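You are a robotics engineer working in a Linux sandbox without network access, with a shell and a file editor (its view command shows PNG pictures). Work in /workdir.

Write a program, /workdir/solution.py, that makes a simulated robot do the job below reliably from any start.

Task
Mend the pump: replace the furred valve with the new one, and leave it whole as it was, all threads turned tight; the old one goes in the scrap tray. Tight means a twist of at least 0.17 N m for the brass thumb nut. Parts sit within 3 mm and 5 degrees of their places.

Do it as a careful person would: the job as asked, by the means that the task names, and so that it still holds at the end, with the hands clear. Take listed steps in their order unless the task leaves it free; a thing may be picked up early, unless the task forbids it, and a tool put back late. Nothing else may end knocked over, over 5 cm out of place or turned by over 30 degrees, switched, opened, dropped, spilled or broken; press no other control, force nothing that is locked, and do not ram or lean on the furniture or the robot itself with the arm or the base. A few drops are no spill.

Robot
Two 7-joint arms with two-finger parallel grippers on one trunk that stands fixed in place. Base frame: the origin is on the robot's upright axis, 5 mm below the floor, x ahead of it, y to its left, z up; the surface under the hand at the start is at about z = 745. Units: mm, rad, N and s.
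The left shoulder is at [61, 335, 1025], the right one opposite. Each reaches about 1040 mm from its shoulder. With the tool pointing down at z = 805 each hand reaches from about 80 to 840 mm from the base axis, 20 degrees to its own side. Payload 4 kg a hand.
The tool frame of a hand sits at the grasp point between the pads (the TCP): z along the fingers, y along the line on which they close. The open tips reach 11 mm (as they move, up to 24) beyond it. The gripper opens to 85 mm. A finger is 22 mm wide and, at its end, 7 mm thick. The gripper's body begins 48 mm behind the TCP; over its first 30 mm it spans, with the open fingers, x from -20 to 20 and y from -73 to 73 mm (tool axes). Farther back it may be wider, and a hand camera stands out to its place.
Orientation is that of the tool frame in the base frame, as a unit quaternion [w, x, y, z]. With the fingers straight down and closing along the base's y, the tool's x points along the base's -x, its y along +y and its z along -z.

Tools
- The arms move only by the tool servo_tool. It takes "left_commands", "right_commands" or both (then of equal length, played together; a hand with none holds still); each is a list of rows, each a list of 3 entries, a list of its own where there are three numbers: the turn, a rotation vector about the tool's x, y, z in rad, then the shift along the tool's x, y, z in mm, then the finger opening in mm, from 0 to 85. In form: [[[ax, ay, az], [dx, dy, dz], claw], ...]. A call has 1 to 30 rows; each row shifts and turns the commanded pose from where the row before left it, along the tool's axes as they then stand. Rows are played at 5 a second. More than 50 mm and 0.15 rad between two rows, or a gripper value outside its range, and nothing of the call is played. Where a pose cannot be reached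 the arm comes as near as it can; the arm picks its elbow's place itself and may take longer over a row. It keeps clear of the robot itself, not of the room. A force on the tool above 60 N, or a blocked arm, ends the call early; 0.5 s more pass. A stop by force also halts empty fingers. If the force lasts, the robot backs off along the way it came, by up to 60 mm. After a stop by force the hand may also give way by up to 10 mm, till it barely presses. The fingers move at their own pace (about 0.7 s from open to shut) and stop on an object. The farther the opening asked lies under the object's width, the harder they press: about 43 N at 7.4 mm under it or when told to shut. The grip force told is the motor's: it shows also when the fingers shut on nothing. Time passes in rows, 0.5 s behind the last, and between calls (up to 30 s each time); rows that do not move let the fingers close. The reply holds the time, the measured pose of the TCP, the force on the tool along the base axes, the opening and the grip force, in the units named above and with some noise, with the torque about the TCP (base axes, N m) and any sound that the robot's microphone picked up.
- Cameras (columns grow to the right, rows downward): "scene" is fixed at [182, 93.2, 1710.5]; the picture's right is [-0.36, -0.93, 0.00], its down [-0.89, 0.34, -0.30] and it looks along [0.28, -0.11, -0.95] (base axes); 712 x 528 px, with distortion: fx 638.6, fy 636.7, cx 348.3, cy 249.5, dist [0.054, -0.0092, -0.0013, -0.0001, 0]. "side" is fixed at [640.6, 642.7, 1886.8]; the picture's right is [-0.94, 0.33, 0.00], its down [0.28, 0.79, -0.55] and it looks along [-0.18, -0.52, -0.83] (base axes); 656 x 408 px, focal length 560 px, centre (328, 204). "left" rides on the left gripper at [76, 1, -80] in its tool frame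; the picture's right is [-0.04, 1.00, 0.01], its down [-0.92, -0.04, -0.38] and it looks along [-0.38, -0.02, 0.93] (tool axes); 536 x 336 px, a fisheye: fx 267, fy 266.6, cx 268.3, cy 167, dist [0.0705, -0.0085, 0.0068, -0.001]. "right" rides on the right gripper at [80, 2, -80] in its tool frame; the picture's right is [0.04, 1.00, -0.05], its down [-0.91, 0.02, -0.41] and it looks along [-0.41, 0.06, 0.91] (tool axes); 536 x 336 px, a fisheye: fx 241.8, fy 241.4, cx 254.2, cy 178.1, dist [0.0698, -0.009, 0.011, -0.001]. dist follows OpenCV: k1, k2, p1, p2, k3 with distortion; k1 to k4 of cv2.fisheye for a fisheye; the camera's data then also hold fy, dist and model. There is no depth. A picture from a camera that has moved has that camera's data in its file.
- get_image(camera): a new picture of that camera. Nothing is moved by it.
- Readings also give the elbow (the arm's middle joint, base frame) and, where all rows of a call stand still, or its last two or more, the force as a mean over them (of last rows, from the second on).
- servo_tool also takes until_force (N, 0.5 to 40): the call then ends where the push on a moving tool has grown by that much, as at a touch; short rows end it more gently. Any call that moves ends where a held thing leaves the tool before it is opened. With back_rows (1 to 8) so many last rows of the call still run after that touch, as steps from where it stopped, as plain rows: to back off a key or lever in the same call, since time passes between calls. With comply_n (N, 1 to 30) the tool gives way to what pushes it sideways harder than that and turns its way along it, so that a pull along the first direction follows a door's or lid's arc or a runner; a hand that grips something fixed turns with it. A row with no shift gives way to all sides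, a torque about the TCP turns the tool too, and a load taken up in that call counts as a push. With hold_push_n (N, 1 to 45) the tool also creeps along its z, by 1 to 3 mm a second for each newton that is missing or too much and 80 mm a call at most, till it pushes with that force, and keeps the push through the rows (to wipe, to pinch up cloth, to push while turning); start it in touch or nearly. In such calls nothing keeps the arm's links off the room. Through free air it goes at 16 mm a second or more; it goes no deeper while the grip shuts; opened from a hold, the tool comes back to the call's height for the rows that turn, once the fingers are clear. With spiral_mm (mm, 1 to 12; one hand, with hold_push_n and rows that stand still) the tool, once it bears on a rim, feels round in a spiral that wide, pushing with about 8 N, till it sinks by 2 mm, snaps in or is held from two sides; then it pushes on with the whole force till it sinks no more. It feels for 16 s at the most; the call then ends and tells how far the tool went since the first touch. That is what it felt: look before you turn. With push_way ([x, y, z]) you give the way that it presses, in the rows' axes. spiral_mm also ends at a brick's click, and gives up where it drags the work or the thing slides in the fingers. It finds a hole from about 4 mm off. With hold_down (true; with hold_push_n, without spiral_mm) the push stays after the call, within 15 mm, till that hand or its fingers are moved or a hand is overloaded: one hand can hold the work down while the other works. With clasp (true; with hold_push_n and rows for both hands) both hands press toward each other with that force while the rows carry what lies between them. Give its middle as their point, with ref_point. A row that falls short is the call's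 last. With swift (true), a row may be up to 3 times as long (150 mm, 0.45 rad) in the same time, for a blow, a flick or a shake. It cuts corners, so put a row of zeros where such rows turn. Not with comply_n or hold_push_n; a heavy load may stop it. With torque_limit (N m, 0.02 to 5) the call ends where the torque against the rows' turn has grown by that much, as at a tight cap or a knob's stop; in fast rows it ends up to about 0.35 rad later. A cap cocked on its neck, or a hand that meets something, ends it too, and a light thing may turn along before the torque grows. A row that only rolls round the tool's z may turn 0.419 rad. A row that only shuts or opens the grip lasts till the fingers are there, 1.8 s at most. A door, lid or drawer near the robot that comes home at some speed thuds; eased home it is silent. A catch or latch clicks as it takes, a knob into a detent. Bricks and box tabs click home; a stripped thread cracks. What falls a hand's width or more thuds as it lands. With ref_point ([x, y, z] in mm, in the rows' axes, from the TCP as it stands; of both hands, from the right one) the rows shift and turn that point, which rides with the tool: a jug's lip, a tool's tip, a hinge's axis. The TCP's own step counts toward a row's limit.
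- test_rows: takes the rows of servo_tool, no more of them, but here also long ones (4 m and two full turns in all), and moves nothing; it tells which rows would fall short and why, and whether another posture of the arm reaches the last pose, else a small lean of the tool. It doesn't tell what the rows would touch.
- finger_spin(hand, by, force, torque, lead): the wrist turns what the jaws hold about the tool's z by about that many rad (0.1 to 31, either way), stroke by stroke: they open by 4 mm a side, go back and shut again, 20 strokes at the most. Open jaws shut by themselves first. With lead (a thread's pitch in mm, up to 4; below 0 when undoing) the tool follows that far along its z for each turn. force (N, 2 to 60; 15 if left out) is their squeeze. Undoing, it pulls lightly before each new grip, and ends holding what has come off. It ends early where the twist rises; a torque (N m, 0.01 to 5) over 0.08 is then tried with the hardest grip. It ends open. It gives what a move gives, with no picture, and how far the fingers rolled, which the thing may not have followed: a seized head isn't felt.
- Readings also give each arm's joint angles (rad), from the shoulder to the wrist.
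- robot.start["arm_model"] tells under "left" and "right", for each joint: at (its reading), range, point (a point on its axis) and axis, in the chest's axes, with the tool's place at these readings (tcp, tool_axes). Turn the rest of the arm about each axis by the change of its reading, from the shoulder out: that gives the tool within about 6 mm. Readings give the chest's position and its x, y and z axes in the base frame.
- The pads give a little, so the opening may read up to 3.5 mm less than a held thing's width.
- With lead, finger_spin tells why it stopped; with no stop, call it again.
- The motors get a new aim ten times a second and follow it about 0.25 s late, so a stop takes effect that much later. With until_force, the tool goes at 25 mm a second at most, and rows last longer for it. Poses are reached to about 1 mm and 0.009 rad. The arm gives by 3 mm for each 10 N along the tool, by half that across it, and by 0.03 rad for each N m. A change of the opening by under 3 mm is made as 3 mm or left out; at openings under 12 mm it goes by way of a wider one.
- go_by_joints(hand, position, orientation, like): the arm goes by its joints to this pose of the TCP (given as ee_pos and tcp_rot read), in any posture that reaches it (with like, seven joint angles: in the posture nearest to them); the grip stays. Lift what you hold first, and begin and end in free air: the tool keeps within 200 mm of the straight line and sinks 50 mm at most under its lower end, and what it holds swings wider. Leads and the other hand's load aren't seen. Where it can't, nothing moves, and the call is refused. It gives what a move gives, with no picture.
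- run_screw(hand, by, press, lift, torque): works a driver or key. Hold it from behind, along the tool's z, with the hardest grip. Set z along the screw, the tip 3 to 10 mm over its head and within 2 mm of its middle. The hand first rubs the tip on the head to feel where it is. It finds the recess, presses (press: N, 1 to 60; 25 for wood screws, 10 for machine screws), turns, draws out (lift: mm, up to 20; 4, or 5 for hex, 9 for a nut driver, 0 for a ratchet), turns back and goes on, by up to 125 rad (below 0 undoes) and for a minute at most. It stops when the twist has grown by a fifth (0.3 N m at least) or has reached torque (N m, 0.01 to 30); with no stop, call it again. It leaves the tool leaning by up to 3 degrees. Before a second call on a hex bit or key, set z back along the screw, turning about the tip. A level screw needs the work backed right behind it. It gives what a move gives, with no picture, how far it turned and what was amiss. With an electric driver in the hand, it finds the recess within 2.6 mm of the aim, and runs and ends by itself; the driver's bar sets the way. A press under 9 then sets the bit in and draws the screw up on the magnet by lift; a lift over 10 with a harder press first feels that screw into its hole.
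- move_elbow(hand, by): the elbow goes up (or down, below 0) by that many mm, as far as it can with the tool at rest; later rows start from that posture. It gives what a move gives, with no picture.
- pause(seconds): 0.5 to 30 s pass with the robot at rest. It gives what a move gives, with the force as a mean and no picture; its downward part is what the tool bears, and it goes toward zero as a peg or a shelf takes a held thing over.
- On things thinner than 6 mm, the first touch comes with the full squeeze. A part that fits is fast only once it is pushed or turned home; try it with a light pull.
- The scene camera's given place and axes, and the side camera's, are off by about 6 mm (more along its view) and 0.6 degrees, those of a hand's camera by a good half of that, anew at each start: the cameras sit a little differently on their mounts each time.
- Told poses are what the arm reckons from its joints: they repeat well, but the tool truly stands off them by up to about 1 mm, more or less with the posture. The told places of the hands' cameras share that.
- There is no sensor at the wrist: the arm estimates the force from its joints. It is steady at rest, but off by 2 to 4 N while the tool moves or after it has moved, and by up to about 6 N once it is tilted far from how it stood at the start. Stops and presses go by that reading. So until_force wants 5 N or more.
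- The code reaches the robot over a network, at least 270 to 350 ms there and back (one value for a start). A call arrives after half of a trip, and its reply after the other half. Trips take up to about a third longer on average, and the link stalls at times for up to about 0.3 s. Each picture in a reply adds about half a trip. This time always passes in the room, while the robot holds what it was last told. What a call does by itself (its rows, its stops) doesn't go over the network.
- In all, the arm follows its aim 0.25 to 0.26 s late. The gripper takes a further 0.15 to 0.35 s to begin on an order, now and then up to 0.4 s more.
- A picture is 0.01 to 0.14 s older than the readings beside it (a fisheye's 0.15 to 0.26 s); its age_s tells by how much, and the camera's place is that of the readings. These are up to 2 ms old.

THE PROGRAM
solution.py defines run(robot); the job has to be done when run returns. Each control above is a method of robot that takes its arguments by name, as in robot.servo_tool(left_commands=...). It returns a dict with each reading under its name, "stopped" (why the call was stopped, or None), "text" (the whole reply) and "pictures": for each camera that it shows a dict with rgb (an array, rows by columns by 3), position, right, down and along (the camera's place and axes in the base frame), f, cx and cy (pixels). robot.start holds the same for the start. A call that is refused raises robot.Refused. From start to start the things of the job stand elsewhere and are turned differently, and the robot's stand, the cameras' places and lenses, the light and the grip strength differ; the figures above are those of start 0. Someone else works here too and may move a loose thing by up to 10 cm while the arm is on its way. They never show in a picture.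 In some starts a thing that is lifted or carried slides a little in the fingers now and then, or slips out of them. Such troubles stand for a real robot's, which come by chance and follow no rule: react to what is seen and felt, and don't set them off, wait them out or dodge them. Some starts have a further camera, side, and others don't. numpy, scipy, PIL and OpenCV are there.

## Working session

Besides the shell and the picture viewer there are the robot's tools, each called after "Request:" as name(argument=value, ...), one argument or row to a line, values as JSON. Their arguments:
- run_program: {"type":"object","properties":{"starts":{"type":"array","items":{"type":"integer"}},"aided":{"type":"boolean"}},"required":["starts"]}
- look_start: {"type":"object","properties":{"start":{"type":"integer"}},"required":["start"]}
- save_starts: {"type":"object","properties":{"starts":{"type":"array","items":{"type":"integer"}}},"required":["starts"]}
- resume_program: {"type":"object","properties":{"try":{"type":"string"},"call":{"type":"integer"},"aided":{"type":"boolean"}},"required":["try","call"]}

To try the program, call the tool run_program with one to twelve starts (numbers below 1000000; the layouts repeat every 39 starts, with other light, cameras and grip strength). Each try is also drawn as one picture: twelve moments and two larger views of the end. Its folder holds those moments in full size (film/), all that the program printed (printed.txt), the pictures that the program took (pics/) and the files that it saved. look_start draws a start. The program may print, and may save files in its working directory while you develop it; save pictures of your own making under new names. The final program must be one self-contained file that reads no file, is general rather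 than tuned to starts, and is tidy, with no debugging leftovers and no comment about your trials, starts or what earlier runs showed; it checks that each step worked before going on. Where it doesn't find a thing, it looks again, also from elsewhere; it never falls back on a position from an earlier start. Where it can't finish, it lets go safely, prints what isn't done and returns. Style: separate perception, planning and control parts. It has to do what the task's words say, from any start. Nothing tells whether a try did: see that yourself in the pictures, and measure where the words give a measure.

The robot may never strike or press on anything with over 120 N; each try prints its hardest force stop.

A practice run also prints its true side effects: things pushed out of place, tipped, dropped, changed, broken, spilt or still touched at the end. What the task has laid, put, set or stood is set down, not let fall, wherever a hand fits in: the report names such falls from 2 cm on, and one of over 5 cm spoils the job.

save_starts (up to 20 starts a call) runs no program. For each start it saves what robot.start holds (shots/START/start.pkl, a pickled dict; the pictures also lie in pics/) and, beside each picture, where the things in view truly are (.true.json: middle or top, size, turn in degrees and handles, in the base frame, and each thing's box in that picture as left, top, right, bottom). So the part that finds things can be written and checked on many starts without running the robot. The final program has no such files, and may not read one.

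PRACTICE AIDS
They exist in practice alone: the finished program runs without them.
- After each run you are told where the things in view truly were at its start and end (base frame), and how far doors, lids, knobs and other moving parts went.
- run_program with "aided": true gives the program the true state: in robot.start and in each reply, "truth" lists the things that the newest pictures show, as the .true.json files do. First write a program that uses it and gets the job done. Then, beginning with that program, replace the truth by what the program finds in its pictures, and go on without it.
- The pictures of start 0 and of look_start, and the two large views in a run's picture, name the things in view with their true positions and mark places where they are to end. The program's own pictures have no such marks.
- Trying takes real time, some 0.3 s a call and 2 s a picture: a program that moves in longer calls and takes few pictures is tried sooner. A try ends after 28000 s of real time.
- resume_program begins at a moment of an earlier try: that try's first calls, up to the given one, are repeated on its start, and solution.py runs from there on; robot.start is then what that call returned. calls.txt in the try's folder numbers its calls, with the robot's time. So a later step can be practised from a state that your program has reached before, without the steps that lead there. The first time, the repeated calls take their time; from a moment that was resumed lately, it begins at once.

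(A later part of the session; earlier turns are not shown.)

Request:
run_program(
  starts=[13,20,36,19,28,7,8,21,3,6,24,30],
  aided=true,
)

```text
start 13: the program ran to its end; ended at 83 s after 47 calls; force stops 0; side effects: none; picture: runs/013_start13/film.png
truly, at the start (base frame, mm): valve middle [541.0, 30.0, 752.0], turned -27.0 degrees; pump head middle [665.0, -70.0, 857.0], turned -51.0 degrees; brass thumb nut middle [696.0, -45.0, 856.0], turned -51.0 degrees; brass thumb nut middle [609.0, -65.0, 856.0], turned -51.0 degrees; brass thumb nut middle [658.0, -126.0, 857.0], turned -85.0 degrees; pump scrap top [682.0, 91.0, 744.0], turned 46.0 degrees; scrap tray middle [682.0, 91.0, 752.0], turned 46.0 degrees
truly, at the end (base frame, mm): valve middle [542.0, 29.0, 752.0], turned -27.0 degrees; pump head middle [665.0, -70.0, 857.0], turned -51.0 degrees; brass thumb nut middle [696.0, -45.0, 856.0], turned -51.0 degrees; brass thumb nut middle [609.0, -65.0, 856.0], turned -51.0 degrees; brass thumb nut middle [658.0, -126.0, 857.0], turned -85.0 degrees; pump scrap top [682.0, 91.0, 744.0], turned 46.0 degrees; scrap tray middle [682.0, 91.0, 752.0], turned 46.0 degrees; red plug middle [650.0, 360.0, 747.0], turned -51.0 degrees; white plug middle [606.0, 415.0, 747.0], turned -51.0 degrees; leaflet middle [953.0, 122.0, 864.0], turned -43.0 degrees
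park t 3.6 tip [ 299.42  520.67 1059.6 ] yaw 104.0 F [-1.  -0.8  0.2] Tz -0.06 w 85.3 gf 0.1 
over t 6.6 tip [ 567.76  -76.89 1070.9 ] yaw -8.0 F [-0.5  0.2 -0.8] Tz -0.01 w 85.3 gf 0.0 
survey t 9.1 tip [657.64 -76.39 894.7 ] yaw -19.5 F [-0.7 -0.1 -1.8] Tz 0.0 w 85.3 gf 0.0 
survey t 13.7 tip [657.89 -76.77 894.6 ] yaw -111.1 F [-1.1  1.8 -1.1] Tz 0.09 w 85.3 gf 0.1 
survey t 17.5 tip [657.45 -76.08 895.1 ] yaw -203.0 F [-0.7  0.1 -1.6] Tz -0.09 w 85.3 gf 0.1 
survey t 21.2 tip [657.55 -76.21 895.2 ] yaw -294.8 F [-0.2 -1.1 -0.4] Tz -0.1 w 85.3 gf 0.0 
knob 880 t 25.9 tip [657.31 -76.03 880.2 ] yaw -294.6 F [-0.2 -0.2 -1.1] Tz 0.03 w 0.0 gf 33.9 ['stopped in row 7 (right hand): the force on the tool changed by as muc']
over t 38.8 tip [ 566.99  -76.59 1070.79] yaw -3.3 F [-1.   0.2  1.3] Tz -0.1 w 85.3 gf 0.0 
survey t 41.9 tip [656.03 -77.26 894.56] yaw 8.1 F [-0.5  0.6  0.1] Tz -0.14 w 85.3 gf 0.1 
survey t 45.7 tip [657.51 -75.58 894.96] yaw 100.4 F [0.  0.5 0.7] Tz -0.11 w 85.3 gf 0.1 
survey t 49.6 tip [657.4  -76.8  895.37] yaw 191.6 F [-0.3 -0.2 -0.1] Tz -0.09 w 85.3 gf 0.1 
survey t 53.5 tip [657.24 -76.19 895.16] yaw 283.3 F [-0.5 -0.5  0.2] Tz -0.16 w 85.3 gf 0.0 
knob 880 t 58.7 tip [657.48 -76.31 880.84] yaw 283.2 F [-0.8 -0.2  0.3] Tz -0.16 w 0.0 gf 32.5 ['stopped in row 6 (left hand): the force on the tool changed by as much']
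valve t 67.7 tip [540.94  30.38 784.9 ] yaw 314.4 F [-0.7  0.8  1.9] Tz -0.2 w 30.0 gf 0.1 
carry t 74.8 tip [657.43 -76.56 904.77] yaw 314.3 F [-1.1  0.2  0.1] Tz -0.1 w 13.7 gf 41.5 
   HELD [(array([ 0.57,  0.56, -0.77]), 4)]
carry t 77.9 tip [541.7  31.5 763.3] yaw 314.2 F [-1.7  0.8  0.9] Tz -0.14 w 13.7 gf 41.9 
   HELD [(array([ 0.3, -0.5, -0.3]), 0)]
77.0776846408844

start 20: the program ran to its end; ended at 83 s after 47 calls; force stops 0; side effects: none; picture: runs/013_start20/film.png
truly, at the start (base frame, mm): valve middle [628.0, 159.0, 746.0], turned 141.0 degrees; pump head middle [673.0, 1.0, 851.0], turned -57.0 degrees; brass thumb nut middle [706.0, 23.0, 850.0], turned -143.0 degrees; brass thumb nut middle [618.0, 11.0, 849.0], turned -57.0 degrees; brass thumb nut middle [661.0, -54.0, 851.0], turned 110.0 degrees; pump scrap top [706.0, -160.0, 738.0], turned 97.0 degrees
truly, at the end (base frame, mm): valve middle [628.0, 159.0, 746.0], turned 142.0 degrees; pump head middle [673.0, 1.0, 851.0], turned -57.0 degrees; brass thumb nut middle [706.0, 23.0, 850.0], turned -143.0 degrees; brass thumb nut middle [618.0, 11.0, 849.0], turned -57.0 degrees; brass thumb nut middle [661.0, -54.0, 851.0], turned 110.0 degrees; pump scrap top [706.0, -160.0, 738.0], turned 97.0 degrees; red plug middle [697.0, 430.0, 740.0], turned -57.0 degrees; scrap tray middle [706.0, -160.0, 746.0], turned 97.0 degrees; white plug middle [658.0, 489.0, 740.0], turned -57.0 degrees; leaflet middle [979.0, 144.0, 871.0], turned -59.0 degrees
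park t 3.7 tip [ 299.87  519.91 1060.2 ] yaw 104.0 F [-0.9 -0.5 -0.4] Tz -0.12 w 85.2 gf 0.0 
over t 6.2 tip [ 574.15   -4.54 1064.3 ] yaw -2.6 F [-3.3 -1.5 -1. ] Tz 0.03 w 85.2 gf 0.0 
survey t 8.7 tip [665.75  -4.81 889.1 ] yaw -14.3 F [-0.6 -0.9 -0.6] Tz -0.08 w 85.2 gf 0.1 
survey t 12.7 tip [664.53  -4.49 888.9 ] yaw -106.3 F [-1.4  1.   0.2] Tz -0.18 w 85.2 gf 0.0 
survey t 16.6 tip [665.51  -4.61 889.7 ] yaw -197.6 F [-0.5  1.5  0.2] Tz -0.13 w 85.2 gf 0.0 
survey t 20.7 tip [665.4  -4.4 888.2] yaw -289.2 F [-0.1 -1.9  1.9] Tz -0.04 w 85.2 gf 0.1 
knob 874 t 25.9 tip [665.2  -4.5 872.8] yaw -289.2 F [-0.8 -1.   1.9] Tz 0.01 w 0.0 gf 34.1 ['stopped in row 8 (right hand): the force on the tool changed by as muc']
over t 38.6 tip [ 573.85   -5.4  1063.5 ] yaw 1.8 F [-0.9  2.7 -0.3] Tz -0.18 w 85.2 gf 0.0 
survey t 41.0 tip [665.21  -4.82 889.2 ] yaw 13.8 F [-1.9  0.6  0.7] Tz -0.16 w 85.2 gf 0.0 
survey t 44.9 tip [665.1  -4.8 889. ] yaw 105.3 F [0.2 0.  0.3] Tz -0.03 w 85.2 gf 0.0 
survey t 48.7 tip [664.66  -4.79 888.9 ] yaw 197.0 F [ 0.   1.9 -1.7] Tz -0.14 w 85.2 gf 0.0 
survey t 52.5 tip [665.43  -4.58 889.6 ] yaw 288.6 F [ 0.2 -1.8 -0.9] Tz -0.04 w 85.2 gf 0.0 
knob 874 t 57.7 tip [664.93  -4.61 873.4 ] yaw 288.7 F [ 0.4 -0.6 -1. ] Tz -0.08 w 0.0 gf 32.3 ['stopped in row 7 (left hand): the force on the tool changed by as much']
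valve t 68.2 tip [628.01 159.23 779.3 ] yaw 282.6 F [-0.2  0.8 -1.3] Tz -0.17 w 29.9 gf 0.1 
carry t 75.0 tip [665.79  -4.93 898.4 ] yaw 282.7 F [-0.4 -0.3 -2.3] Tz -0.16 w 13.6 gf 41.7 
   HELD [(array([ 0.21, -0.07, -1.4 ]), 0)]
carry t 78.4 tip [627.74 159.07 758.1 ] yaw 282.7 F [-1.6  0.3 -1.5] Tz 0.01 w 13.6 gf 42.0 
   HELD [(array([ 0.26, -0.07, -1.1 ]), 0)]
69.64158511161804

start 36: the program ran to its end; ended at 79 s after 47 calls; force stops 0; side effects: none; picture: runs/013_start36/film.png
truly, at the start (base frame, mm): valve middle [560.0, 128.0, 751.0], turned -127.0 degrees; pump head middle [665.0, -8.0, 854.0], turned -97.0 degrees; brass thumb nut middle [704.0, -13.0, 854.0], turned -159.0 degrees; brass thumb nut middle [630.0, 35.0, 854.0], turned -51.0 degrees; brass thumb nut middle [621.0, -41.0, 853.0], turned -97.0 degrees; pump scrap top [584.0, -113.0, 743.0], turned -144.0 degrees; spacer tube middle [553.0, -263.0, 787.0], turned -112.0 degrees; spacer tube middle [535.0, -309.0, 787.0], turned -112.0 degrees; spacer tube middle [516.0, -354.0, 787.0], turned -112.0 degrees; spacer holder middle [535.0, -309.0, 752.0], turned -112.0 degrees; sealing washer middle [465.0, -326.0, 744.0], turned -96.0 degrees; sealing washer middle [454.0, -430.0, 744.0], turned -123.0 degrees; scrap tray middle [584.0, -113.0, 751.0], turned -144.0 degrees; vent dome middle [701.0, -311.0, 760.0], turned -110.0 degrees; sealing washer middle [509.0, -506.0, 744.0], turned -136.0 degrees; thumb nut middle [465.0, -571.0, 747.0], turned -136.0 degrees
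truly, at the end (base frame, mm): valve middle [560.0, 127.0, 751.0], turned -129.0 degrees; pump head middle [665.0, -8.0, 854.0], turned -97.0 degrees; brass thumb nut middle [704.0, -13.0, 854.0], turned -159.0 degrees; brass thumb nut middle [630.0, 35.0, 854.0], turned -51.0 degrees; brass thumb nut middle [621.0, -41.0, 853.0], turned -97.0 degrees; pump scrap top [584.0, -113.0, 743.0], turned -144.0 degrees; scrap tray middle [584.0, -113.0, 751.0], turned -144.0 degrees; thumb nut middle [465.0, -571.0, 747.0], turned -136.0 degrees; sealing washer middle [454.0, -430.0, 744.0], turned -123.0 degrees; spacer tube middle [553.0, -263.0, 787.0], turned -112.0 degrees; sealing washer middle [509.0, -506.0, 744.0], turned -136.0 degrees; spacer tube middle [516.0, -354.0, 787.0], turned -112.0 degrees; sealing washer middle [465.0, -326.0, 744.0], turned -96.0 degrees; spacer tube middle [535.0, -309.0, 787.0], turned -112.0 degrees; spacer holder middle [535.0, -309.0, 752.0], turned -112.0 degrees; red plug middle [961.0, 304.0, 746.0], turned -97.0 degrees
park t 3.6 tip [ 299.81  520.63 1060.3 ] yaw 103.8 F [-0.6 -1.4  0. ] Tz -0.05 w 85.0 gf 0.0 
over t 6.3 tip [ 565.2    -5.95 1070.  ] yaw -2.6 F [ 0.5 -0.2 -0.4] Tz 0.03 w 85.0 gf 0.1 
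survey t 8.9 tip [655.96  -6.45 892.4 ] yaw -14.0 F [-0.8  0.6  1.4] Tz -0.08 w 85.0 gf 0.2 
survey t 12.8 tip [655.13  -6.84 889.7 ] yaw -105.5 F [-1.3 -1.  -0.2] Tz 0.04 w 85.0 gf 0.1 
survey t 16.6 tip [655.66  -6.25 890.7 ] yaw -197.5 F [-1.  -0.2  0.2] Tz 0.06 w 85.0 gf 0.1 
survey t 20.2 tip [655.99  -6.15 891.7 ] yaw -289.0 F [ 0.5 -0.9 -1.2] Tz -0.1 w 85.0 gf 0.1 
knob 876 t 25.3 tip [655.52  -6.59 876.3 ] yaw -289.0 F [-0.5 -1.   1.4] Tz 0.05 w 0.0 gf 34.8 ['stopped in row 7 (right hand): the force on the tool changed by as muc']
over t 36.6 tip [ 564.4    -7.41 1070.8 ] yaw 1.4 F [-0.5 -0.3  1.1] Tz -0.07 w 85.0 gf 0.1 
survey t 39.1 tip [656.11  -6.9  892.1 ] yaw 12.9 F [-1.6  0.2  1.1] Tz -0.08 w 85.0 gf 0.0 
survey t 42.8 tip [656.65  -6.7  891.7 ] yaw 105.0 F [-0.1 -0.6  1.5] Tz -0.14 w 85.0 gf 0.0 
survey t 46.5 tip [656.15  -7.04 890.8 ] yaw 196.6 F [-0.4 -0.4  0.4] Tz -0.07 w 85.0 gf 0.1 
survey t 50.4 tip [655.77  -7.41 891.6 ] yaw 288.0 F [-0.2 -0.5 -0.6] Tz -0.06 w 85.0 gf 0.1 
knob 876 t 55.2 tip [656.04  -5.68 876.2 ] yaw 287.8 F [-0.7 -0.8  0.1] Tz -0.02 w 0.0 gf 34.7 ['stopped in row 6 (left hand): the force on the tool changed by as much']
valve t 64.6 tip [560.84 127.48 785.6 ] yaw 305.2 F [-1.   0.1  0. ] Tz -0.1 w 30.1 gf 0.0 
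carry t 70.9 tip [655.41  -6.36 899.2 ] yaw 305.2 F [-0.7  1.   0. ] Tz -0.12 w 13.3 gf 43.1 
   HELD [(array([ 0.59, -0.64, -1.2 ]), 0)]
carry t 74.1 tip [560.12 127.64 765.8 ] yaw 305.7 F [0.8 0.6 0.2] Tz -0.12 w 13.3 gf 42.9 
   HELD [(array([-0.12, -0.64, -5.8 ]), 0)]
69.69490814208984

start 19: the program ran to its end; ended at 80 s after 51 calls; force stops 0; side effects: none; picture: runs/013_start19/film.png
truly, at the start (base frame, mm): valve middle [404.0, -8.0, 749.0], turned -1.0 degrees; pump head middle [468.0, -162.0, 852.0], turned -104.0 degrees; brass thumb nut middle [507.0, -172.0, 851.0], turned -58.0 degrees; brass thumb nut middle [439.0, -116.0, 851.0], turned -138.0 degrees; brass thumb nut middle [421.0, -190.0, 851.0], turned -95.0 degrees; pump scrap top [573.0, -195.0, 741.0], turned -128.0 degrees; spacer tube middle [347.0, -434.0, 787.0], turned -118.0 degrees; spacer tube middle [323.0, -479.0, 787.0], turned -118.0 degrees; vent dome middle [484.0, -476.0, 758.0], turned -67.0 degrees; spacer tube middle [299.0, -524.0, 787.0], turned -118.0 degrees; spacer holder middle [323.0, -479.0, 751.0], turned -118.0 degrees; sealing washer middle [222.0, -451.0, 741.0], turned -91.0 degrees; scrap tray middle [573.0, -195.0, 749.0], turned -128.0 degrees
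truly, at the end (base frame, mm): valve middle [503.0, -12.0, 749.0], turned -2.0 degrees; pump head middle [468.0, -162.0, 852.0], turned -104.0 degrees; brass thumb nut middle [507.0, -172.0, 851.0], turned -58.0 degrees; brass thumb nut middle [439.0, -116.0, 851.0], turned -138.0 degrees; brass thumb nut middle [421.0, -190.0, 851.0], turned -95.0 degrees; pump scrap top [573.0, -195.0, 741.0], turned -128.0 degrees; scrap tray middle [573.0, -195.0, 749.0], turned -128.0 degrees; red plug middle [800.0, 112.0, 744.0], turned -104.0 degrees; leaflet middle [798.0, -226.0, 860.0], turned -106.0 degrees; white plug middle [817.0, 180.0, 744.0], turned -104.0 degrees
park t 1.7 tip [ 300.49 -519.15 1059.6 ] yaw -332.6 F [-1.   0.5  0.1] Tz -0.09 w 85.1 gf 0.0 
over t 3.9 tip [ 368.96 -160.01 1067.3 ] yaw -19.9 F [ 0.2 -0.8  0.7] Tz -0.16 w 85.1 gf 0.0 
survey t 6.3 tip [ 459.8  -159.39  888.8 ] yaw -8.4 F [-0.1  0.4 -1. ] Tz -0.19 w 85.1 gf 0.0 
survey t 9.9 tip [ 460.5  -160.37  889.  ] yaw 83.7 F [-0.3  0.   1.3] Tz -0.18 w 85.1 gf 0.1 
survey t 13.6 tip [ 459.35 -160.39  889.1 ] yaw 175.1 F [0.1 0.7 2. ] Tz -0.15 w 85.1 gf 0.1 
survey t 17.2 tip [ 459.7  -160.07  889.  ] yaw 266.6 F [ 0.9 -0.3 -0.9] Tz -0.22 w 85.1 gf 0.1 
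knob 874 t 21.9 tip [ 459.54 -160.1   874.7 ] yaw 266.9 F [ 0.   0.8 -0.5] Tz -0.09 w 0.0 gf 31.2 ['stopped in row 6 (left hand): the force on the tool changed by as much']
over t 32.5 tip [ 370.66 -161.42 1066.8 ] yaw -306.1 F [-1.   0.  -0.6] Tz -0.09 w 85.1 gf 0.1 
survey t 35.5 tip [ 459.3 -159.4  889.3] yaw -294.7 F [-0.1 -0.7 -0.7] Tz -0.04 w 85.1 gf 0.1 
survey t 39.2 tip [ 459.05 -159.39  888.8 ] yaw -202.4 F [-0.7  0.2 -1. ] Tz -0.08 w 85.1 gf 0.0 
survey t 42.8 tip [ 459.31 -159.91  889.1 ] yaw -111.1 F [ 0.3 -1.  -0.8] Tz -0.09 w 85.1 gf 0.1 
survey t 46.5 tip [ 459.56 -160.11  889.1 ] yaw -19.5 F [-1.1 -0.6 -1.2] Tz -0.18 w 85.1 gf 0.0 
knob 874 t 51.2 tip [ 459.96 -160.26  874.  ] yaw -19.6 F [-1.   0.1 -0.2] Tz 0.02 w 0.0 gf 27.7 ['stopped in row 6 (right hand): the force on the tool changed by as muc']
valve t 61.3 tip [403.71  -8.52 782.4 ] yaw -70.2 F [-0.3 -0.7 -1.3] Tz -0.09 w 30.0 gf 0.1 
MOVED [404.  -8.] [503. -11.]
valve t 66.1 tip [503.26 -10.53 782.4 ] yaw -106.4 F [-0.7 -1.5 -1.1] Tz 0.07 w 30.0 gf 0.1 
carry t 72.0 tip [ 459.41 -160.03  899.3 ] yaw -105.8 F [-0.9  1.  -0.9] Tz -0.15 w 13.2 gf 39.2 
   HELD [(array([-0.41, -0.97, -2.3 ]), 0)]
carry t 74.9 tip [503.63 -10.42 762.  ] yaw -106.3 F [-0.5 -0.7 -0.3] Tz -0.04 w 13.2 gf 39.6 
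   HELD [(array([-0.63, -1.58, -2.  ]), 0)]
64.6053831577301

start 28: the program ran to its end; ended at 92 s after 48 calls; force stops 0; side effects: none; picture: runs/013_start28/film.png
truly, at the start (base frame, mm): valve middle [519.0, 314.0, 751.0], turned -49.0 degrees; pump head middle [449.0, 150.0, 856.0], turned -77.0 degrees; brass thumb nut middle [488.0, 159.0, 855.0], turned -77.0 degrees; brass thumb nut middle [402.0, 179.0, 856.0], turned 48.0 degrees; brass thumb nut middle [419.0, 103.0, 855.0], turned 62.0 degrees; pump scrap top [482.0, 9.0, 743.0], turned -71.0 degrees; spacer tube middle [444.0, -193.0, 790.0], turned -61.0 degrees; scrap tray middle [482.0, 9.0, 752.0], turned -71.0 degrees; spacer tube middle [469.0, -238.0, 790.0], turned -61.0 degrees; sealing washer middle [366.0, -231.0, 743.0], turned -113.0 degrees; spacer tube middle [494.0, -284.0, 790.0], turned -61.0 degrees; leaflet middle [722.0, 219.0, 881.0], turned -81.0 degrees; spacer holder middle [469.0, -238.0, 753.0], turned -61.0 degrees; vent dome middle [618.0, -124.0, 760.0], turned -71.0 degrees
truly, at the end (base frame, mm): valve middle [519.0, 312.0, 751.0], turned -48.0 degrees; pump head middle [449.0, 150.0, 856.0], turned -77.0 degrees; brass thumb nut middle [488.0, 159.0, 855.0], turned -77.0 degrees; brass thumb nut middle [402.0, 179.0, 856.0], turned 48.0 degrees; brass thumb nut middle [419.0, 103.0, 855.0], turned 62.0 degrees; leaflet middle [722.0, 219.0, 881.0], turned -81.0 degrees; red plug middle [622.0, 544.0, 746.0], turned -77.0 degrees; scrap tray middle [482.0, 9.0, 752.0], turned -71.0 degrees; white plug middle [607.0, 612.0, 746.0], turned -77.0 degrees; thumb nut middle [414.0, -453.0, 747.0], turned -76.0 degrees; sealing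 washer middle [401.0, -398.0, 743.0], turned -61.0 degrees; sealing washer middle [371.0, -308.0, 743.0], turned -25.0 degrees; spacer tube middle [494.0, -284.0, 790.0], turned -61.0 degrees; spacer tube middle [469.0, -238.0, 790.0], turned -61.0 degrees
joints t 8.6 tip [ 422.1  342.4 1098. ] yaw -0.1 F [-1.4  0.1  0. ] Tz 0.04 w 85.1 gf 0.1 
[2.032, -0.562, 1.384, 1.52, 0.559, 1.71, 2.548] [-0.997, 0.565, -1.667, 1.461, 0.569, 1.717, 2.546]
park t 12.3 tip [ 299.17  519.89 1059.3 ] yaw 104.2 F [-1.2  1.5 -0.7] Tz 0.15 w 85.1 gf 0.1 
over t 14.2 tip [ 349.26  148.24 1069.  ] yaw 20.6 F [-3.1  0.4 -0.9] Tz 0.3 w 85.1 gf 0.1 
survey t 16.6 tip [440.8  147.85 894.  ] yaw 9.1 F [-1.1  1.6  1.2] Tz 0.13 w 85.1 gf 0.1 
survey t 20.4 tip [440.17 147.16 893.9 ] yaw -82.8 F [-1.5 -0.3  0. ] Tz 0.26 w 85.1 gf 0.1 
survey t 24.3 tip [440.4  147.05 893.6 ] yaw -174.5 F [-0.7  1.2  0.7] Tz 0.37 w 85.1 gf 0.1 
survey t 28.3 tip [440.63 147.64 893.8 ] yaw -266.1 F [0.  1.  0.4] Tz 0.24 w 85.1 gf 0.1 
knob 879 t 33.6 tip [439.8  147.77 878.6 ] yaw -265.9 F [-2.2  1.1  0. ] Tz 0.1 w 0.0 gf 19.7 ['stopped in row 7 (right hand): the force on the tool changed by as muc']
over t 45.7 tip [ 350.89  146.7  1067.8 ] yaw 5.6 F [-1.7 -1.1  0.2] Tz 0.07 w 85.1 gf 0.1 
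survey t 48.4 tip [439.17 147.86 893.7 ] yaw 16.8 F [-0.7 -1.4 -1.5] Tz 0.02 w 85.1 gf 0.1 
survey t 52.2 tip [440.41 147.58 894.4 ] yaw 108.4 F [-0.5 -0.8  0.4] Tz -0.05 w 85.1 gf 0.0 
survey t 56.2 tip [440.36 147.34 894.3 ] yaw 200.1 F [-1.2 -1.6 -0.7] Tz 0.12 w 85.1 gf 0.0 
survey t 60.2 tip [439.49 147.07 894.4 ] yaw 292.2 F [0.5 0.7 0.2] Tz -0.01 w 85.1 gf 0.2 
knob 879 t 65.0 tip [440.19 148.07 879.2 ] yaw 291.9 F [-1.7 -1.4  1.2] Tz 0.13 w 0.0 gf 17.1 ['stopped in row 6 (left hand): the force on the tool changed by as much']
valve t 76.8 tip [519.64 312.93 784.4 ] yaw 244.3 F [-1.1 -0.9  0.2] Tz -0.01 w 30.1 gf 0.1 
carry t 83.6 tip [439.69 147.41 903.5 ] yaw 244.4 F [-2.2 -1.1  0.7] Tz 0.02 w 13.7 gf 32.8 
   HELD [(array([-0.69, -0.41, -0.5 ]), 0)]
carry t 87.0 tip [518.16 314.57 763.1 ] yaw 244.8 F [-2.4 -0.8  0.1] Tz 0.12 w 13.7 gf 33.2 
   HELD [(array([-0.16, -0.57, -0.1 ]), 0)]
74.13991498947144

start 7: the program ran to its end; ended at 79 s after 47 calls; force stops 0; side effects: none; picture: runs/013_start7/film.png
truly, at the start (base frame, mm): valve middle [347.0, -7.0, 746.0], turned 179.0 degrees; pump head middle [483.0, -138.0, 846.0], turned -98.0 degrees; brass thumb nut middle [520.0, -143.0, 846.0], turned 122.0 degrees; brass thumb nut middle [451.0, -96.0, 847.0], turned -78.0 degrees; brass thumb nut middle [440.0, -169.0, 845.0], turned -98.0 degrees; pump scrap top [410.0, -286.0, 739.0], turned -62.0 degrees; spacer tube middle [354.0, -437.0, 786.0], turned -97.0 degrees; spacer tube middle [347.0, -490.0, 786.0], turned -97.0 degrees; spacer tube middle [341.0, -542.0, 786.0], turned -97.0 degrees; vent dome middle [506.0, -464.0, 757.0], turned -125.0 degrees; spacer holder middle [347.0, -490.0, 749.0], turned -97.0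 degrees; scrap tray middle [410.0, -286.0, 747.0], turned -62.0 degrees; sealing washer middle [256.0, -481.0, 739.0], turned -111.0 degrees; sealing washer middle [256.0, -547.0, 739.0], turned -76.0 degrees; sealing washer middle [306.0, -625.0, 739.0], turned -74.0 degrees; vent base middle [467.0, -718.0, 784.0], turned -157.0 degrees
truly, at the end (base frame, mm): valve middle [347.0, -5.0, 746.0], turned 178.0 degrees; pump head middle [483.0, -138.0, 846.0], turned -98.0 degrees; brass thumb nut middle [520.0, -143.0, 846.0], turned 122.0 degrees; brass thumb nut middle [451.0, -96.0, 847.0], turned -78.0 degrees; brass thumb nut middle [440.0, -169.0, 845.0], turned -98.0 degrees; pump scrap top [410.0, -286.0, 739.0], turned -62.0 degrees; scrap tray middle [410.0, -286.0, 747.0], turned -62.0 degrees; spacer tube middle [354.0, -437.0, 786.0], turned -97.0 degrees
park t 1.7 tip [ 298.98 -519.53 1060.  ] yaw -333.1 F [-1.3 -0.4 -3. ] Tz 0.02 w 85.1 gf 0.0 
over t 3.5 tip [ 383.05 -137.29 1064.9 ] yaw -17.5 F [-0.3 -0.5 -1.3] Tz 0.1 w 85.1 gf 0.1 
survey t 6.1 tip [ 474.55 -136.95  883.5 ] yaw -6.1 F [ 0.2 -0.7 -0.4] Tz 0.17 w 85.1 gf 0.1 
survey t 9.9 tip [ 473.03 -136.9   882.7 ] yaw 86.0 F [ 0.1 -0.6 -0.9] Tz -0.03 w 85.1 gf 0.0 
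survey t 13.6 tip [ 473.99 -137.06  883.6 ] yaw 177.5 F [-1.1 -1.2 -1.8] Tz 0.03 w 85.1 gf 0.0 
survey t 17.4 tip [ 473.03 -136.7   882.8 ] yaw 268.9 F [ 0.2 -0.8 -1.1] Tz -0.03 w 85.1 gf 0.1 
knob 868 t 22.7 tip [ 473.93 -137.    867.8 ] yaw 268.9 F [ 1.4 -0.6 -0.7] Tz 0.16 w 0.0 gf 32.2 ['stopped in row 7 (left hand): the force on the tool changed by as much']
over t 33.8 tip [ 386.36 -137.93 1064.5 ] yaw -304.1 F [-1.5  0.  -1.4] Tz 0.05 w 85.1 gf 0.0 
survey t 37.2 tip [ 473.78 -135.81  883.5 ] yaw -292.8 F [-1.3  0.6 -3. ] Tz 0.1 w 85.1 gf 0.0 
survey t 41.0 tip [ 473.94 -135.86  883.3 ] yaw -200.9 F [-0.1  1.  -1.8] Tz 0.0 w 85.1 gf 0.1 
survey t 44.9 tip [ 473.56 -136.14  883.  ] yaw -109.2 F [-1.   1.1 -1. ] Tz 0.08 w 85.1 gf 0.2 
survey t 48.6 tip [ 473.91 -137.14  883.  ] yaw -17.2 F [ 0.  -0.2 -3.4] Tz 0.12 w 85.1 gf 0.1 
knob 868 t 53.4 tip [ 473.81 -136.75  867.  ] yaw -17.4 F [-0.1 -1.5  0. ] Tz 0.16 w 0.0 gf 26.7 ['stopped in row 6 (right hand): the force on the tool changed by as muc']
valve t 63.6 tip [347.04  -7.12 779.9 ] yaw -45.5 F [-1.6  0.7 -1.6] Tz 0.05 w 29.9 gf 0.0 
carry t 70.2 tip [ 474.08 -137.93  892.4 ] yaw -45.5 F [-0.6  0.7 -2.5] Tz 0.1 w 12.8 gf 44.3 
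   HELD [(array([-0.08,  0.93, -1.4 ]), 0)]
carry t 73.4 tip [346.39  -6.21 760.1 ] yaw -46.2 F [-0.5  0.3 -1.6] Tz 0.09 w 12.8 gf 44.7 
   HELD [(array([ 0.61,  1.21, -1.1 ]), 0)]
67.54431104660034

start 8: the program ran to its end; ended at 88 s after 48 calls; force stops 0; side effects: none; picture: runs/013_start8/film.png
truly, at the start (base frame, mm): valve middle [573.0, -28.0, 757.0], turned 67.0 degrees; pump head middle [492.0, -109.0, 854.0], turned -98.0 degrees; brass thumb nut middle [529.0, -114.0, 853.0], turned -98.0 degrees; brass thumb nut middle [460.0, -68.0, 854.0], turned -156.0 degrees; brass thumb nut middle [450.0, -140.0, 853.0], turned -98.0 degrees; pump scrap top [512.0, -243.0, 749.0], turned 92.0 degrees; spacer tube middle [372.0, -443.0, 791.0], turned -70.0 degrees; spacer tube middle [388.0, -488.0, 791.0], turned -70.0 degrees; scrap tray middle [512.0, -243.0, 757.0], turned 92.0 degrees; sealing washer middle [306.0, -443.0, 749.0], turned -106.0 degrees; spacer tube middle [404.0, -532.0, 791.0], turned -70.0 degrees; spacer holder middle [388.0, -488.0, 758.0], turned -70.0 degrees
truly, at the end (base frame, mm): valve middle [573.0, -27.0, 757.0], turned 67.0 degrees; pump head middle [492.0, -109.0, 854.0], turned -98.0 degrees; brass thumb nut middle [529.0, -114.0, 853.0], turned -98.0 degrees; brass thumb nut middle [460.0, -68.0, 854.0], turned -156.0 degrees; brass thumb nut middle [450.0, -140.0, 853.0], turned -98.0 degrees; pump scrap top [512.0, -243.0, 749.0], turned 92.0 degrees; scrap tray middle [512.0, -243.0, 757.0], turned 92.0 degrees; leaflet middle [823.0, -204.0, 880.0], turned -95.0 degrees; red plug middle [795.0, 197.0, 752.0], turned -98.0 degrees; white plug middle [805.0, 266.0, 752.0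], turned -98.0 degrees
joints t 8.6 tip [ 360.1 -287.4 1123.3] yaw 0.2 F [-0.7  0.9  1.1] Tz -0.02 w 85.0 gf 0.0 
[1.977, -0.511, 1.141, 1.587, 0.471, 1.763, 2.347] [-1.047, 0.51, -1.897, 1.534, 0.492, 1.761, 2.353]
park t 12.4 tip [ 297.89 -519.63 1058.9 ] yaw -104.0 F [-0.4  0.   1.1] Tz 0.03 w 85.0 gf 0.1 
over t 14.2 tip [ 392.52 -108.19 1075.  ] yaw -15.1 F [1.  0.2 1. ] Tz -0.13 w 85.0 gf 0.2 
survey t 16.7 tip [ 483.7 -108.3  892. ] yaw -3.7 F [ 1.1 -0.7 -0.3] Tz -0.08 w 85.0 gf 0.1 
survey t 20.4 tip [ 483.06 -108.    890.7 ] yaw 88.4 F [ 1.  -0.2 -0.7] Tz -0.19 w 85.0 gf 0.0 
survey t 24.2 tip [ 483.4 -108.9  890.2] yaw 179.8 F [ 0.  -0.8 -0.4] Tz -0.03 w 85.0 gf 0.0 
survey t 27.9 tip [ 483.   -107.96  891.2 ] yaw 271.8 F [ 1.5 -0.6 -0.6] Tz -0.15 w 85.0 gf 0.1 
knob 876 t 32.5 tip [ 482.77 -107.33  875.7 ] yaw 271.6 F [-0.2  0.5  1.4] Tz -0.09 w 0.0 gf 32.4 ['stopped in row 6 (left hand): the force on the tool changed by as much']
over t 43.8 tip [ 392.84 -107.25 1075.  ] yaw -3.3 F [-0.4  0.9  1.5] Tz 0.14 w 85.0 gf 0.1 
survey t 46.4 tip [ 482.   -107.04  890.1 ] yaw -14.7 F [-1.5  0.   1.7] Tz 0.2 w 85.0 gf 0.0 
survey t 50.0 tip [ 483.51 -107.88  892.1 ] yaw -106.5 F [-0.5  0.3  1.9] Tz 0.04 w 85.0 gf 0.0 
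survey t 53.7 tip [ 483.46 -108.31  891.9 ] yaw -198.2 F [-1.4  1.8  1.1] Tz 0.07 w 85.0 gf 0.1 
survey t 57.4 tip [ 483.26 -107.98  890.7 ] yaw -289.8 F [0.  0.4 2.1] Tz 0.13 w 85.0 gf 0.0 
knob 876 t 62.0 tip [ 482.93 -107.64  875.7 ] yaw -289.5 F [0.2 0.7 2.8] Tz 0.04 w 0.0 gf 32.3 ['stopped in row 7 (right hand): the force on the tool changed by as muc']
valve t 73.7 tip [573.7 -27.7 789.9] yaw -138.3 F [-0.3  0.9  2.2] Tz 0.14 w 30.1 gf 0.0 
carry t 80.2 tip [ 482.4 -107.9  900.6] yaw -138.3 F [0.  0.9 1.3] Tz 0.05 w 12.9 gf 40.1 
   HELD [(array([-0.4,  0.9, -1.6]), 0)]
carry t 83.1 tip [574.14 -27.38 769.9 ] yaw -138.3 F [-0.2  1.9  2.5] Tz 0.04 w 12.9 gf 40.2 
   HELD [(array([-1.14,  0.38, -1.9 ]), 0)]
69.92842936515808

start 21: the program ran to its end; ended at 96 s after 49 calls; force stops 0; side effects: none; picture: runs/013_start21/film.png
truly, at the start (base frame, mm): valve middle [316.0, -3.0, 746.0], turned -86.0 degrees; pump head middle [449.0, 99.0, 849.0], turned -79.0 degrees; brass thumb nut middle [488.0, 107.0, 848.0], turned -79.0 degrees; brass thumb nut middle [403.0, 130.0, 848.0], turned -79.0 degrees; brass thumb nut middle [418.0, 54.0, 848.0], turned 120.0 degrees; pump scrap top [322.0, 122.0, 738.0], turned -148.0 degrees; spacer tube middle [404.0, -183.0, 781.0], turned -52.0 degrees; spacer tube middle [434.0, -222.0, 781.0], turned -52.0 degrees; scrap tray middle [322.0, 122.0, 746.0], turned -148.0 degrees; spacer tube middle [464.0, -260.0, 781.0], turned -52.0 degrees; spacer holder middle [434.0, -222.0, 746.0], turned -52.0 degrees
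truly, at the end (base frame, mm): valve middle [316.0, -3.0, 746.0], turned -91.0 degrees; pump head middle [449.0, 99.0, 849.0], turned -79.0 degrees; brass thumb nut middle [488.0, 107.0, 848.0], turned -79.0 degrees; brass thumb nut middle [403.0, 130.0, 848.0], turned -79.0 degrees; brass thumb nut middle [418.0, 54.0, 848.0], turned 120.0 degrees; pump scrap top [322.0, 122.0, 738.0], turned -148.0 degrees; scrap tray middle [322.0, 122.0, 746.0], turned -148.0 degrees; spacer tube middle [404.0, -183.0, 781.0], turned -52.0 degrees; spacer tube middle [434.0, -222.0, 781.0], turned -52.0 degrees; spacer holder middle [434.0, -222.0, 746.0], turned -52.0 degrees; sealing washer middle [346.0, -289.0, 738.0], turned -98.0 degrees; spacer tube middle [464.0, -260.0, 781.0], turned -52.0 degrees; vent dome middle [572.0, -174.0, 753.0], turned -48.0 degrees; sealing washer middle [356.0, -362.0, 738.0], turned -104.0 degrees; sealing washer middle [419.0, -406.0, 738.0], turned -37.0 degrees
joints t 8.6 tip [ 389.   245.8 1091.9] yaw 0.1 F [-0.6  0.6 -1.2] Tz -0.11 w 85.1 gf 0.0 
[2.159, -0.424, 1.414, 1.597, 0.419, 1.609, 2.398] [-0.843, 0.431, -1.616, 1.545, 0.436, 1.613, 2.382]
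park t 12.9 tip [ 299.69 -519.92 1060.2 ] yaw -103.8 F [1.9 1.6 0. ] Tz 0.09 w 85.1 gf 0.2 
over t 14.6 tip [ 348.9   98.2 1064.7] yaw -0.5 F [-1.9  1.4 -0.2] Tz -0.04 w 85.1 gf 0.0 
survey t 17.2 tip [439.46  97.2  887.  ] yaw 11.0 F [-1.5  0.5 -0.7] Tz -0.06 w 85.1 gf 0.1 
survey t 20.9 tip [439.97  97.66 887.6 ] yaw 102.9 F [-1.4 -0.1 -1.8] Tz -0.13 w 85.1 gf 0.1 
survey t 24.8 tip [439.52  97.49 887.1 ] yaw 194.4 F [-0.8  0.1 -1. ] Tz -0.26 w 85.1 gf 0.0 
survey t 28.6 tip [440.92  97.71 887.4 ] yaw 286.1 F [-1.7  0.6 -0.4] Tz -0.03 w 85.1 gf 0.1 
knob 872 t 33.5 tip [440.11  97.51 871.6 ] yaw 286.0 F [-0.1 -1.5 -1. ] Tz -0.05 w 0.0 gf 29.9 ['stopped in row 7 (left hand): the force on the tool changed by as much']
over t 44.9 tip [ 349.81   99.09 1062.1 ] yaw 17.5 F [ 0.8  0.6 -0.3] Tz -0.17 w 85.1 gf 0.0 
survey t 48.0 tip [440.65  96.21 889.6 ] yaw 5.8 F [0.9 0.9 0. ] Tz -0.28 w 85.1 gf 0.1 
survey t 51.8 tip [440.13  97.63 886.  ] yaw -85.9 F [ 1.   0.4 -1.5] Tz -0.04 w 85.1 gf 0.1 
survey t 56.4 tip [440.39  97.85 885.3 ] yaw -177.3 F [ 0.  -0.1 -1.3] Tz 0.08 w 85.1 gf 0.0 
survey t 60.1 tip [439.7  97.7 887.9] yaw -269.7 F [ 1.4  0.4 -0.4] Tz -0.04 w 85.1 gf 0.2 
knob 872 t 64.8 tip [440.03  97.5  871.7 ] yaw -269.0 F [ 0.1 -0.3  0.4] Tz 0.05 w 0.0 gf 31.0 ['stopped in row 7 (right hand): the force on the tool changed by as muc']
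valve t 81.6 tip [315.12  -2.96 778.6 ] yaw 38.2 F [ 0.9  0.6 -0.6] Tz 0.08 w 30.1 gf 0.0 
carry t 88.1 tip [439.3  98.  896.2] yaw 38.2 F [ 0.  -0.5 -0.8] Tz -0.13 w 13.7 gf 41.7 
   HELD [(array([-0.3,  0. , -1.2]), 0)]
carry t 91.1 tip [315.65  -2.78 758.8 ] yaw 38.2 F [ 1.2  1.1 -1.2] Tz 0.0 w 13.7 gf 41.3 
   HELD [(array([ 0.35, -0.22, -0.8 ]), 0)]
79.79786157608032

start 3: the program ran to its end; ended at 79 s after 47 calls; force stops 0; side effects: none; picture: runs/013_start3/film.png
truly, at the start (base frame, mm): valve middle [652.0, 82.0, 753.0], turned 160.0 degrees; pump head middle [553.0, 87.0, 854.0], turned -85.0 degrees; brass thumb nut middle [591.0, 91.0, 855.0], turned -137.0 degrees; brass thumb nut middle [510.0, 121.0, 854.0], turned 124.0 degrees; brass thumb nut middle [518.0, 46.0, 853.0], turned -85.0 degrees; pump scrap top [567.0, -60.0, 745.0], turned -93.0 degrees; spacer tube middle [511.0, -241.0, 790.0], turned -81.0 degrees; spacer tube middle [519.0, -292.0, 790.0], turned -81.0 degrees; spacer tube middle [527.0, -342.0, 790.0], turned -81.0 degrees; spacer holder middle [519.0, -292.0, 754.0], turned -81.0 degrees; scrap tray middle [567.0, -60.0, 753.0], turned -93.0 degrees; sealing washer middle [410.0, -318.0, 745.0], turned -96.0 degrees; sealing washer middle [444.0, -350.0, 745.0], turned -85.0 degrees
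truly, at the end (base frame, mm): valve middle [652.0, 81.0, 753.0], turned 161.0 degrees; pump head middle [553.0, 87.0, 854.0], turned -85.0 degrees; brass thumb nut middle [591.0, 91.0, 855.0], turned -137.0 degrees; brass thumb nut middle [510.0, 121.0, 854.0], turned 124.0 degrees; brass thumb nut middle [518.0, 46.0, 853.0], turned -85.0 degrees; pump scrap top [567.0, -60.0, 745.0], turned -93.0 degrees; scrap tray middle [567.0, -60.0, 753.0], turned -93.0 degrees; leaflet middle [894.0, 72.0, 872.0], turned -81.0 degrees; vent dome middle [685.0, -247.0, 761.0], turned -67.0 degrees; spacer tube middle [511.0, -241.0, 790.0], turned -81.0 degrees; thumb nut middle [465.0, -521.0, 748.0], turned -93.0 degrees; spacer tube middle [519.0, -292.0, 790.0], turned -81.0 degrees; sealing washer middle [489.0, -416.0, 745.0], turned -85.0 degrees; spacer holder middle [519.0, -292.0, 754.0], turned -81.0 degrees; red plug middle [776.0, 455.0, 747.0], turned -85.0 degrees; sealing washer middle [444.0, -350.0, 745.0], turned -85.0 degrees
park t 3.5 tip [ 299.58  519.84 1060.9 ] yaw 104.1 F [-0.2  0.2  0.2] Tz 0.02 w 85.0 gf 0.1 
over t 5.6 tip [ 452.72   86.45 1070.5 ] yaw 9.8 F [ 0.4 -1.1  1. ] Tz -0.02 w 85.0 gf 0.0 
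survey t 8.0 tip [544.25  86.85 892.4 ] yaw -1.9 F [-0.4 -1.1 -0.1] Tz 0.09 w 85.0 gf 0.0 
survey t 11.6 tip [543.87  86.93 892.9 ] yaw -93.3 F [-0.4 -0.4 -0.4] Tz 0.12 w 85.0 gf 0.1 
survey t 15.2 tip [543.45  87.15 891.9 ] yaw -185.2 F [ 0.3 -1.3  0.3] Tz 0.02 w 85.0 gf 0.1 
survey t 18.8 tip [543.44  86.99 891.7 ] yaw -276.9 F [ 0.4 -1.3 -1.1] Tz -0.01 w 85.0 gf 0.1 
knob 877 t 23.6 tip [542.83  86.2  876.4 ] yaw -276.6 F [ 0.5 -1.   1.3] Tz 0.0 w 0.0 gf 31.4 ['stopped in row 7 (right hand): the force on the tool changed by as muc']
over t 35.2 tip [ 452.75   86.8  1071.9 ] yaw 4.4 F [-0.4  0.5  0.1] Tz -0.05 w 85.0 gf 0.0 
survey t 38.6 tip [543.13  85.8  892.7 ] yaw 15.9 F [-0.6  1.  -0.6] Tz -0.09 w 85.0 gf 0.1 
survey t 42.2 tip [544.22  86.11 892.3 ] yaw 107.5 F [0.1 0.2 0.7] Tz 0.05 w 85.0 gf 0.1 
survey t 45.8 tip [543.29  86.86 892.4 ] yaw 199.1 F [-1.6 -0.2 -0.2] Tz 0.08 w 85.0 gf 0.1 
survey t 49.4 tip [543.63  86.34 892.2 ] yaw 290.7 F [ 0.9 -0.7  0.6] Tz 0.01 w 85.0 gf 0.0 
knob 877 t 54.1 tip [543.73  86.54 877.6 ] yaw 290.5 F [-0.2  0.2  0.3] Tz 0.11 w 0.0 gf 33.5 ['stopped in row 6 (left hand): the force on the tool changed by as much']
valve t 64.7 tip [651.65  81.5  785.5 ] yaw 177.6 F [ 0.6  0.1 -0.7] Tz 0.09 w 30.1 gf 0.0 
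carry t 70.4 tip [542.55  86.25 902.9 ] yaw 177.6 F [-0.3 -0.2  1. ] Tz 0.06 w 13.3 gf 42.0 
   HELD [(array([ 0.45, -1.25, -2.9 ]), 0)]
carry t 73.0 tip [652.2  81.9 765.7] yaw 177.6 F [0.2 0.  0.5] Tz 0.13 w 13.3 gf 42.0 
   HELD [(array([-1.2, -0.9, -2.7]), 0)]
66.68498492240906

start 6: the program ran to its end; ended at 82 s after 47 calls; force stops 0; side effects: none; picture: runs/013_start6/film.png
truly, at the start (base frame, mm): valve middle [428.0, 21.0, 750.0], turned -141.0 degrees; pump head middle [495.0, -59.0, 852.0], turned -99.0 degrees; brass thumb nut middle [533.0, -65.0, 851.0], turned -99.0 degrees; brass thumb nut middle [463.0, -15.0, 851.0], turned -99.0 degrees; brass thumb nut middle [451.0, -90.0, 851.0], turned -99.0 degrees; pump scrap top [584.0, -171.0, 743.0], turned 131.0 degrees; spacer tube middle [373.0, -404.0, 786.0], turned -96.0 degrees; spacer tube middle [368.0, -453.0, 786.0], turned -96.0 degrees; sealing washer middle [275.0, -352.0, 743.0], turned -125.0 degrees; scrap tray middle [584.0, -171.0, 751.0], turned 131.0 degrees; spacer tube middle [362.0, -501.0, 786.0], turned -96.0 degrees
truly, at the end (base frame, mm): valve middle [428.0, 22.0, 750.0], turned -141.0 degrees; pump head middle [495.0, -59.0, 852.0], turned -99.0 degrees; brass thumb nut middle [533.0, -65.0, 851.0], turned -99.0 degrees; brass thumb nut middle [463.0, -15.0, 851.0], turned -99.0 degrees; brass thumb nut middle [451.0, -90.0, 851.0], turned -99.0 degrees; pump scrap top [584.0, -171.0, 743.0], turned 131.0 degrees; scrap tray middle [584.0, -171.0, 751.0], turned 131.0 degrees; spacer tube middle [362.0, -501.0, 786.0], turned -96.0 degrees; spacer tube middle [368.0, -453.0, 786.0], turned -96.0 degrees; spacer tube middle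 [373.0, -404.0, 786.0], turned -96.0 degrees; sealing washer middle [312.0, -549.0, 743.0], turned -70.0 degrees; sealing washer middle [310.0, -435.0, 743.0], turned -57.0 degrees; spacer holder middle [368.0, -453.0, 751.0], turned -96.0 degrees; thumb nut middle [309.0, -626.0, 746.0], turned -66.0 degrees; sealing washer middle [275.0, -352.0, 743.0], turned -125.0 degrees; vent base middle [465.0, -626.0, 787.0], turned -137.0 degrees
park t 4.3 tip [ 300.43  519.19 1059.9 ] yaw 103.8 F [ 1.1 -1.   1. ] Tz 0.01 w 85.2 gf 0.2 
over t 6.3 tip [ 395.35  -56.94 1069.1 ] yaw 1.6 F [-0.9 -0.7  0.6] Tz -0.03 w 85.2 gf 0.0 
survey t 8.8 tip [486.16 -56.05 888.9 ] yaw -9.8 F [-0.6 -0.6 -0.6] Tz 0.03 w 85.2 gf 0.0 
survey t 12.5 tip [486.13 -56.59 889.2 ] yaw -101.8 F [-0.5 -1.2  1.1] Tz 0.05 w 85.2 gf 0.1 
survey t 16.2 tip [486.05 -56.46 889.7 ] yaw -193.2 F [-1.6 -2.2 -0.2] Tz -0.06 w 85.2 gf 0.1 
survey t 19.9 tip [485.54 -56.97 888.8 ] yaw -284.8 F [-1.7  0.4  0.1] Tz -0.04 w 85.2 gf 0.0 
knob 874 t 24.8 tip [486.54 -56.77 874.1 ] yaw -284.5 F [-0.2  0.1  2.3] Tz -0.01 w 0.0 gf 37.1 ['stopped in row 6 (right hand): the force on the tool changed by as muc']
over t 36.8 tip [ 396.8   -55.55 1069.2 ] yaw -11.3 F [ 0.7 -0.5  0.4] Tz 0.02 w 85.2 gf 0.3 
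survey t 40.1 tip [483.96 -58.8  889.3 ] yaw 0.2 F [1.  0.3 0.6] Tz 0.03 w 85.2 gf 0.1 
survey t 43.8 tip [485.77 -56.9  889.4 ] yaw 91.8 F [ 0.6 -0.5  0. ] Tz 0.07 w 85.2 gf 0.1 
survey t 47.5 tip [486.35 -57.2  888.6 ] yaw 183.8 F [ 0.1 -1.6  0.6] Tz 0.1 w 85.2 gf 0.1 
survey t 51.2 tip [485.84 -57.99 889.2 ] yaw 275.1 F [-0.2  0.  -0.3] Tz 0.12 w 85.2 gf 0.0 
knob 874 t 56.0 tip [485.79 -56.9  874.2 ] yaw 275.2 F [-1.5  0.6  1.4] Tz 0.05 w 0.0 gf 37.6 ['stopped in row 6 (left hand): the force on the tool changed by as much']
valve t 66.8 tip [428.86  20.92 783.7 ] yaw 306.5 F [0.  0.1 0.9] Tz 0.36 w 30.1 gf 0.2 
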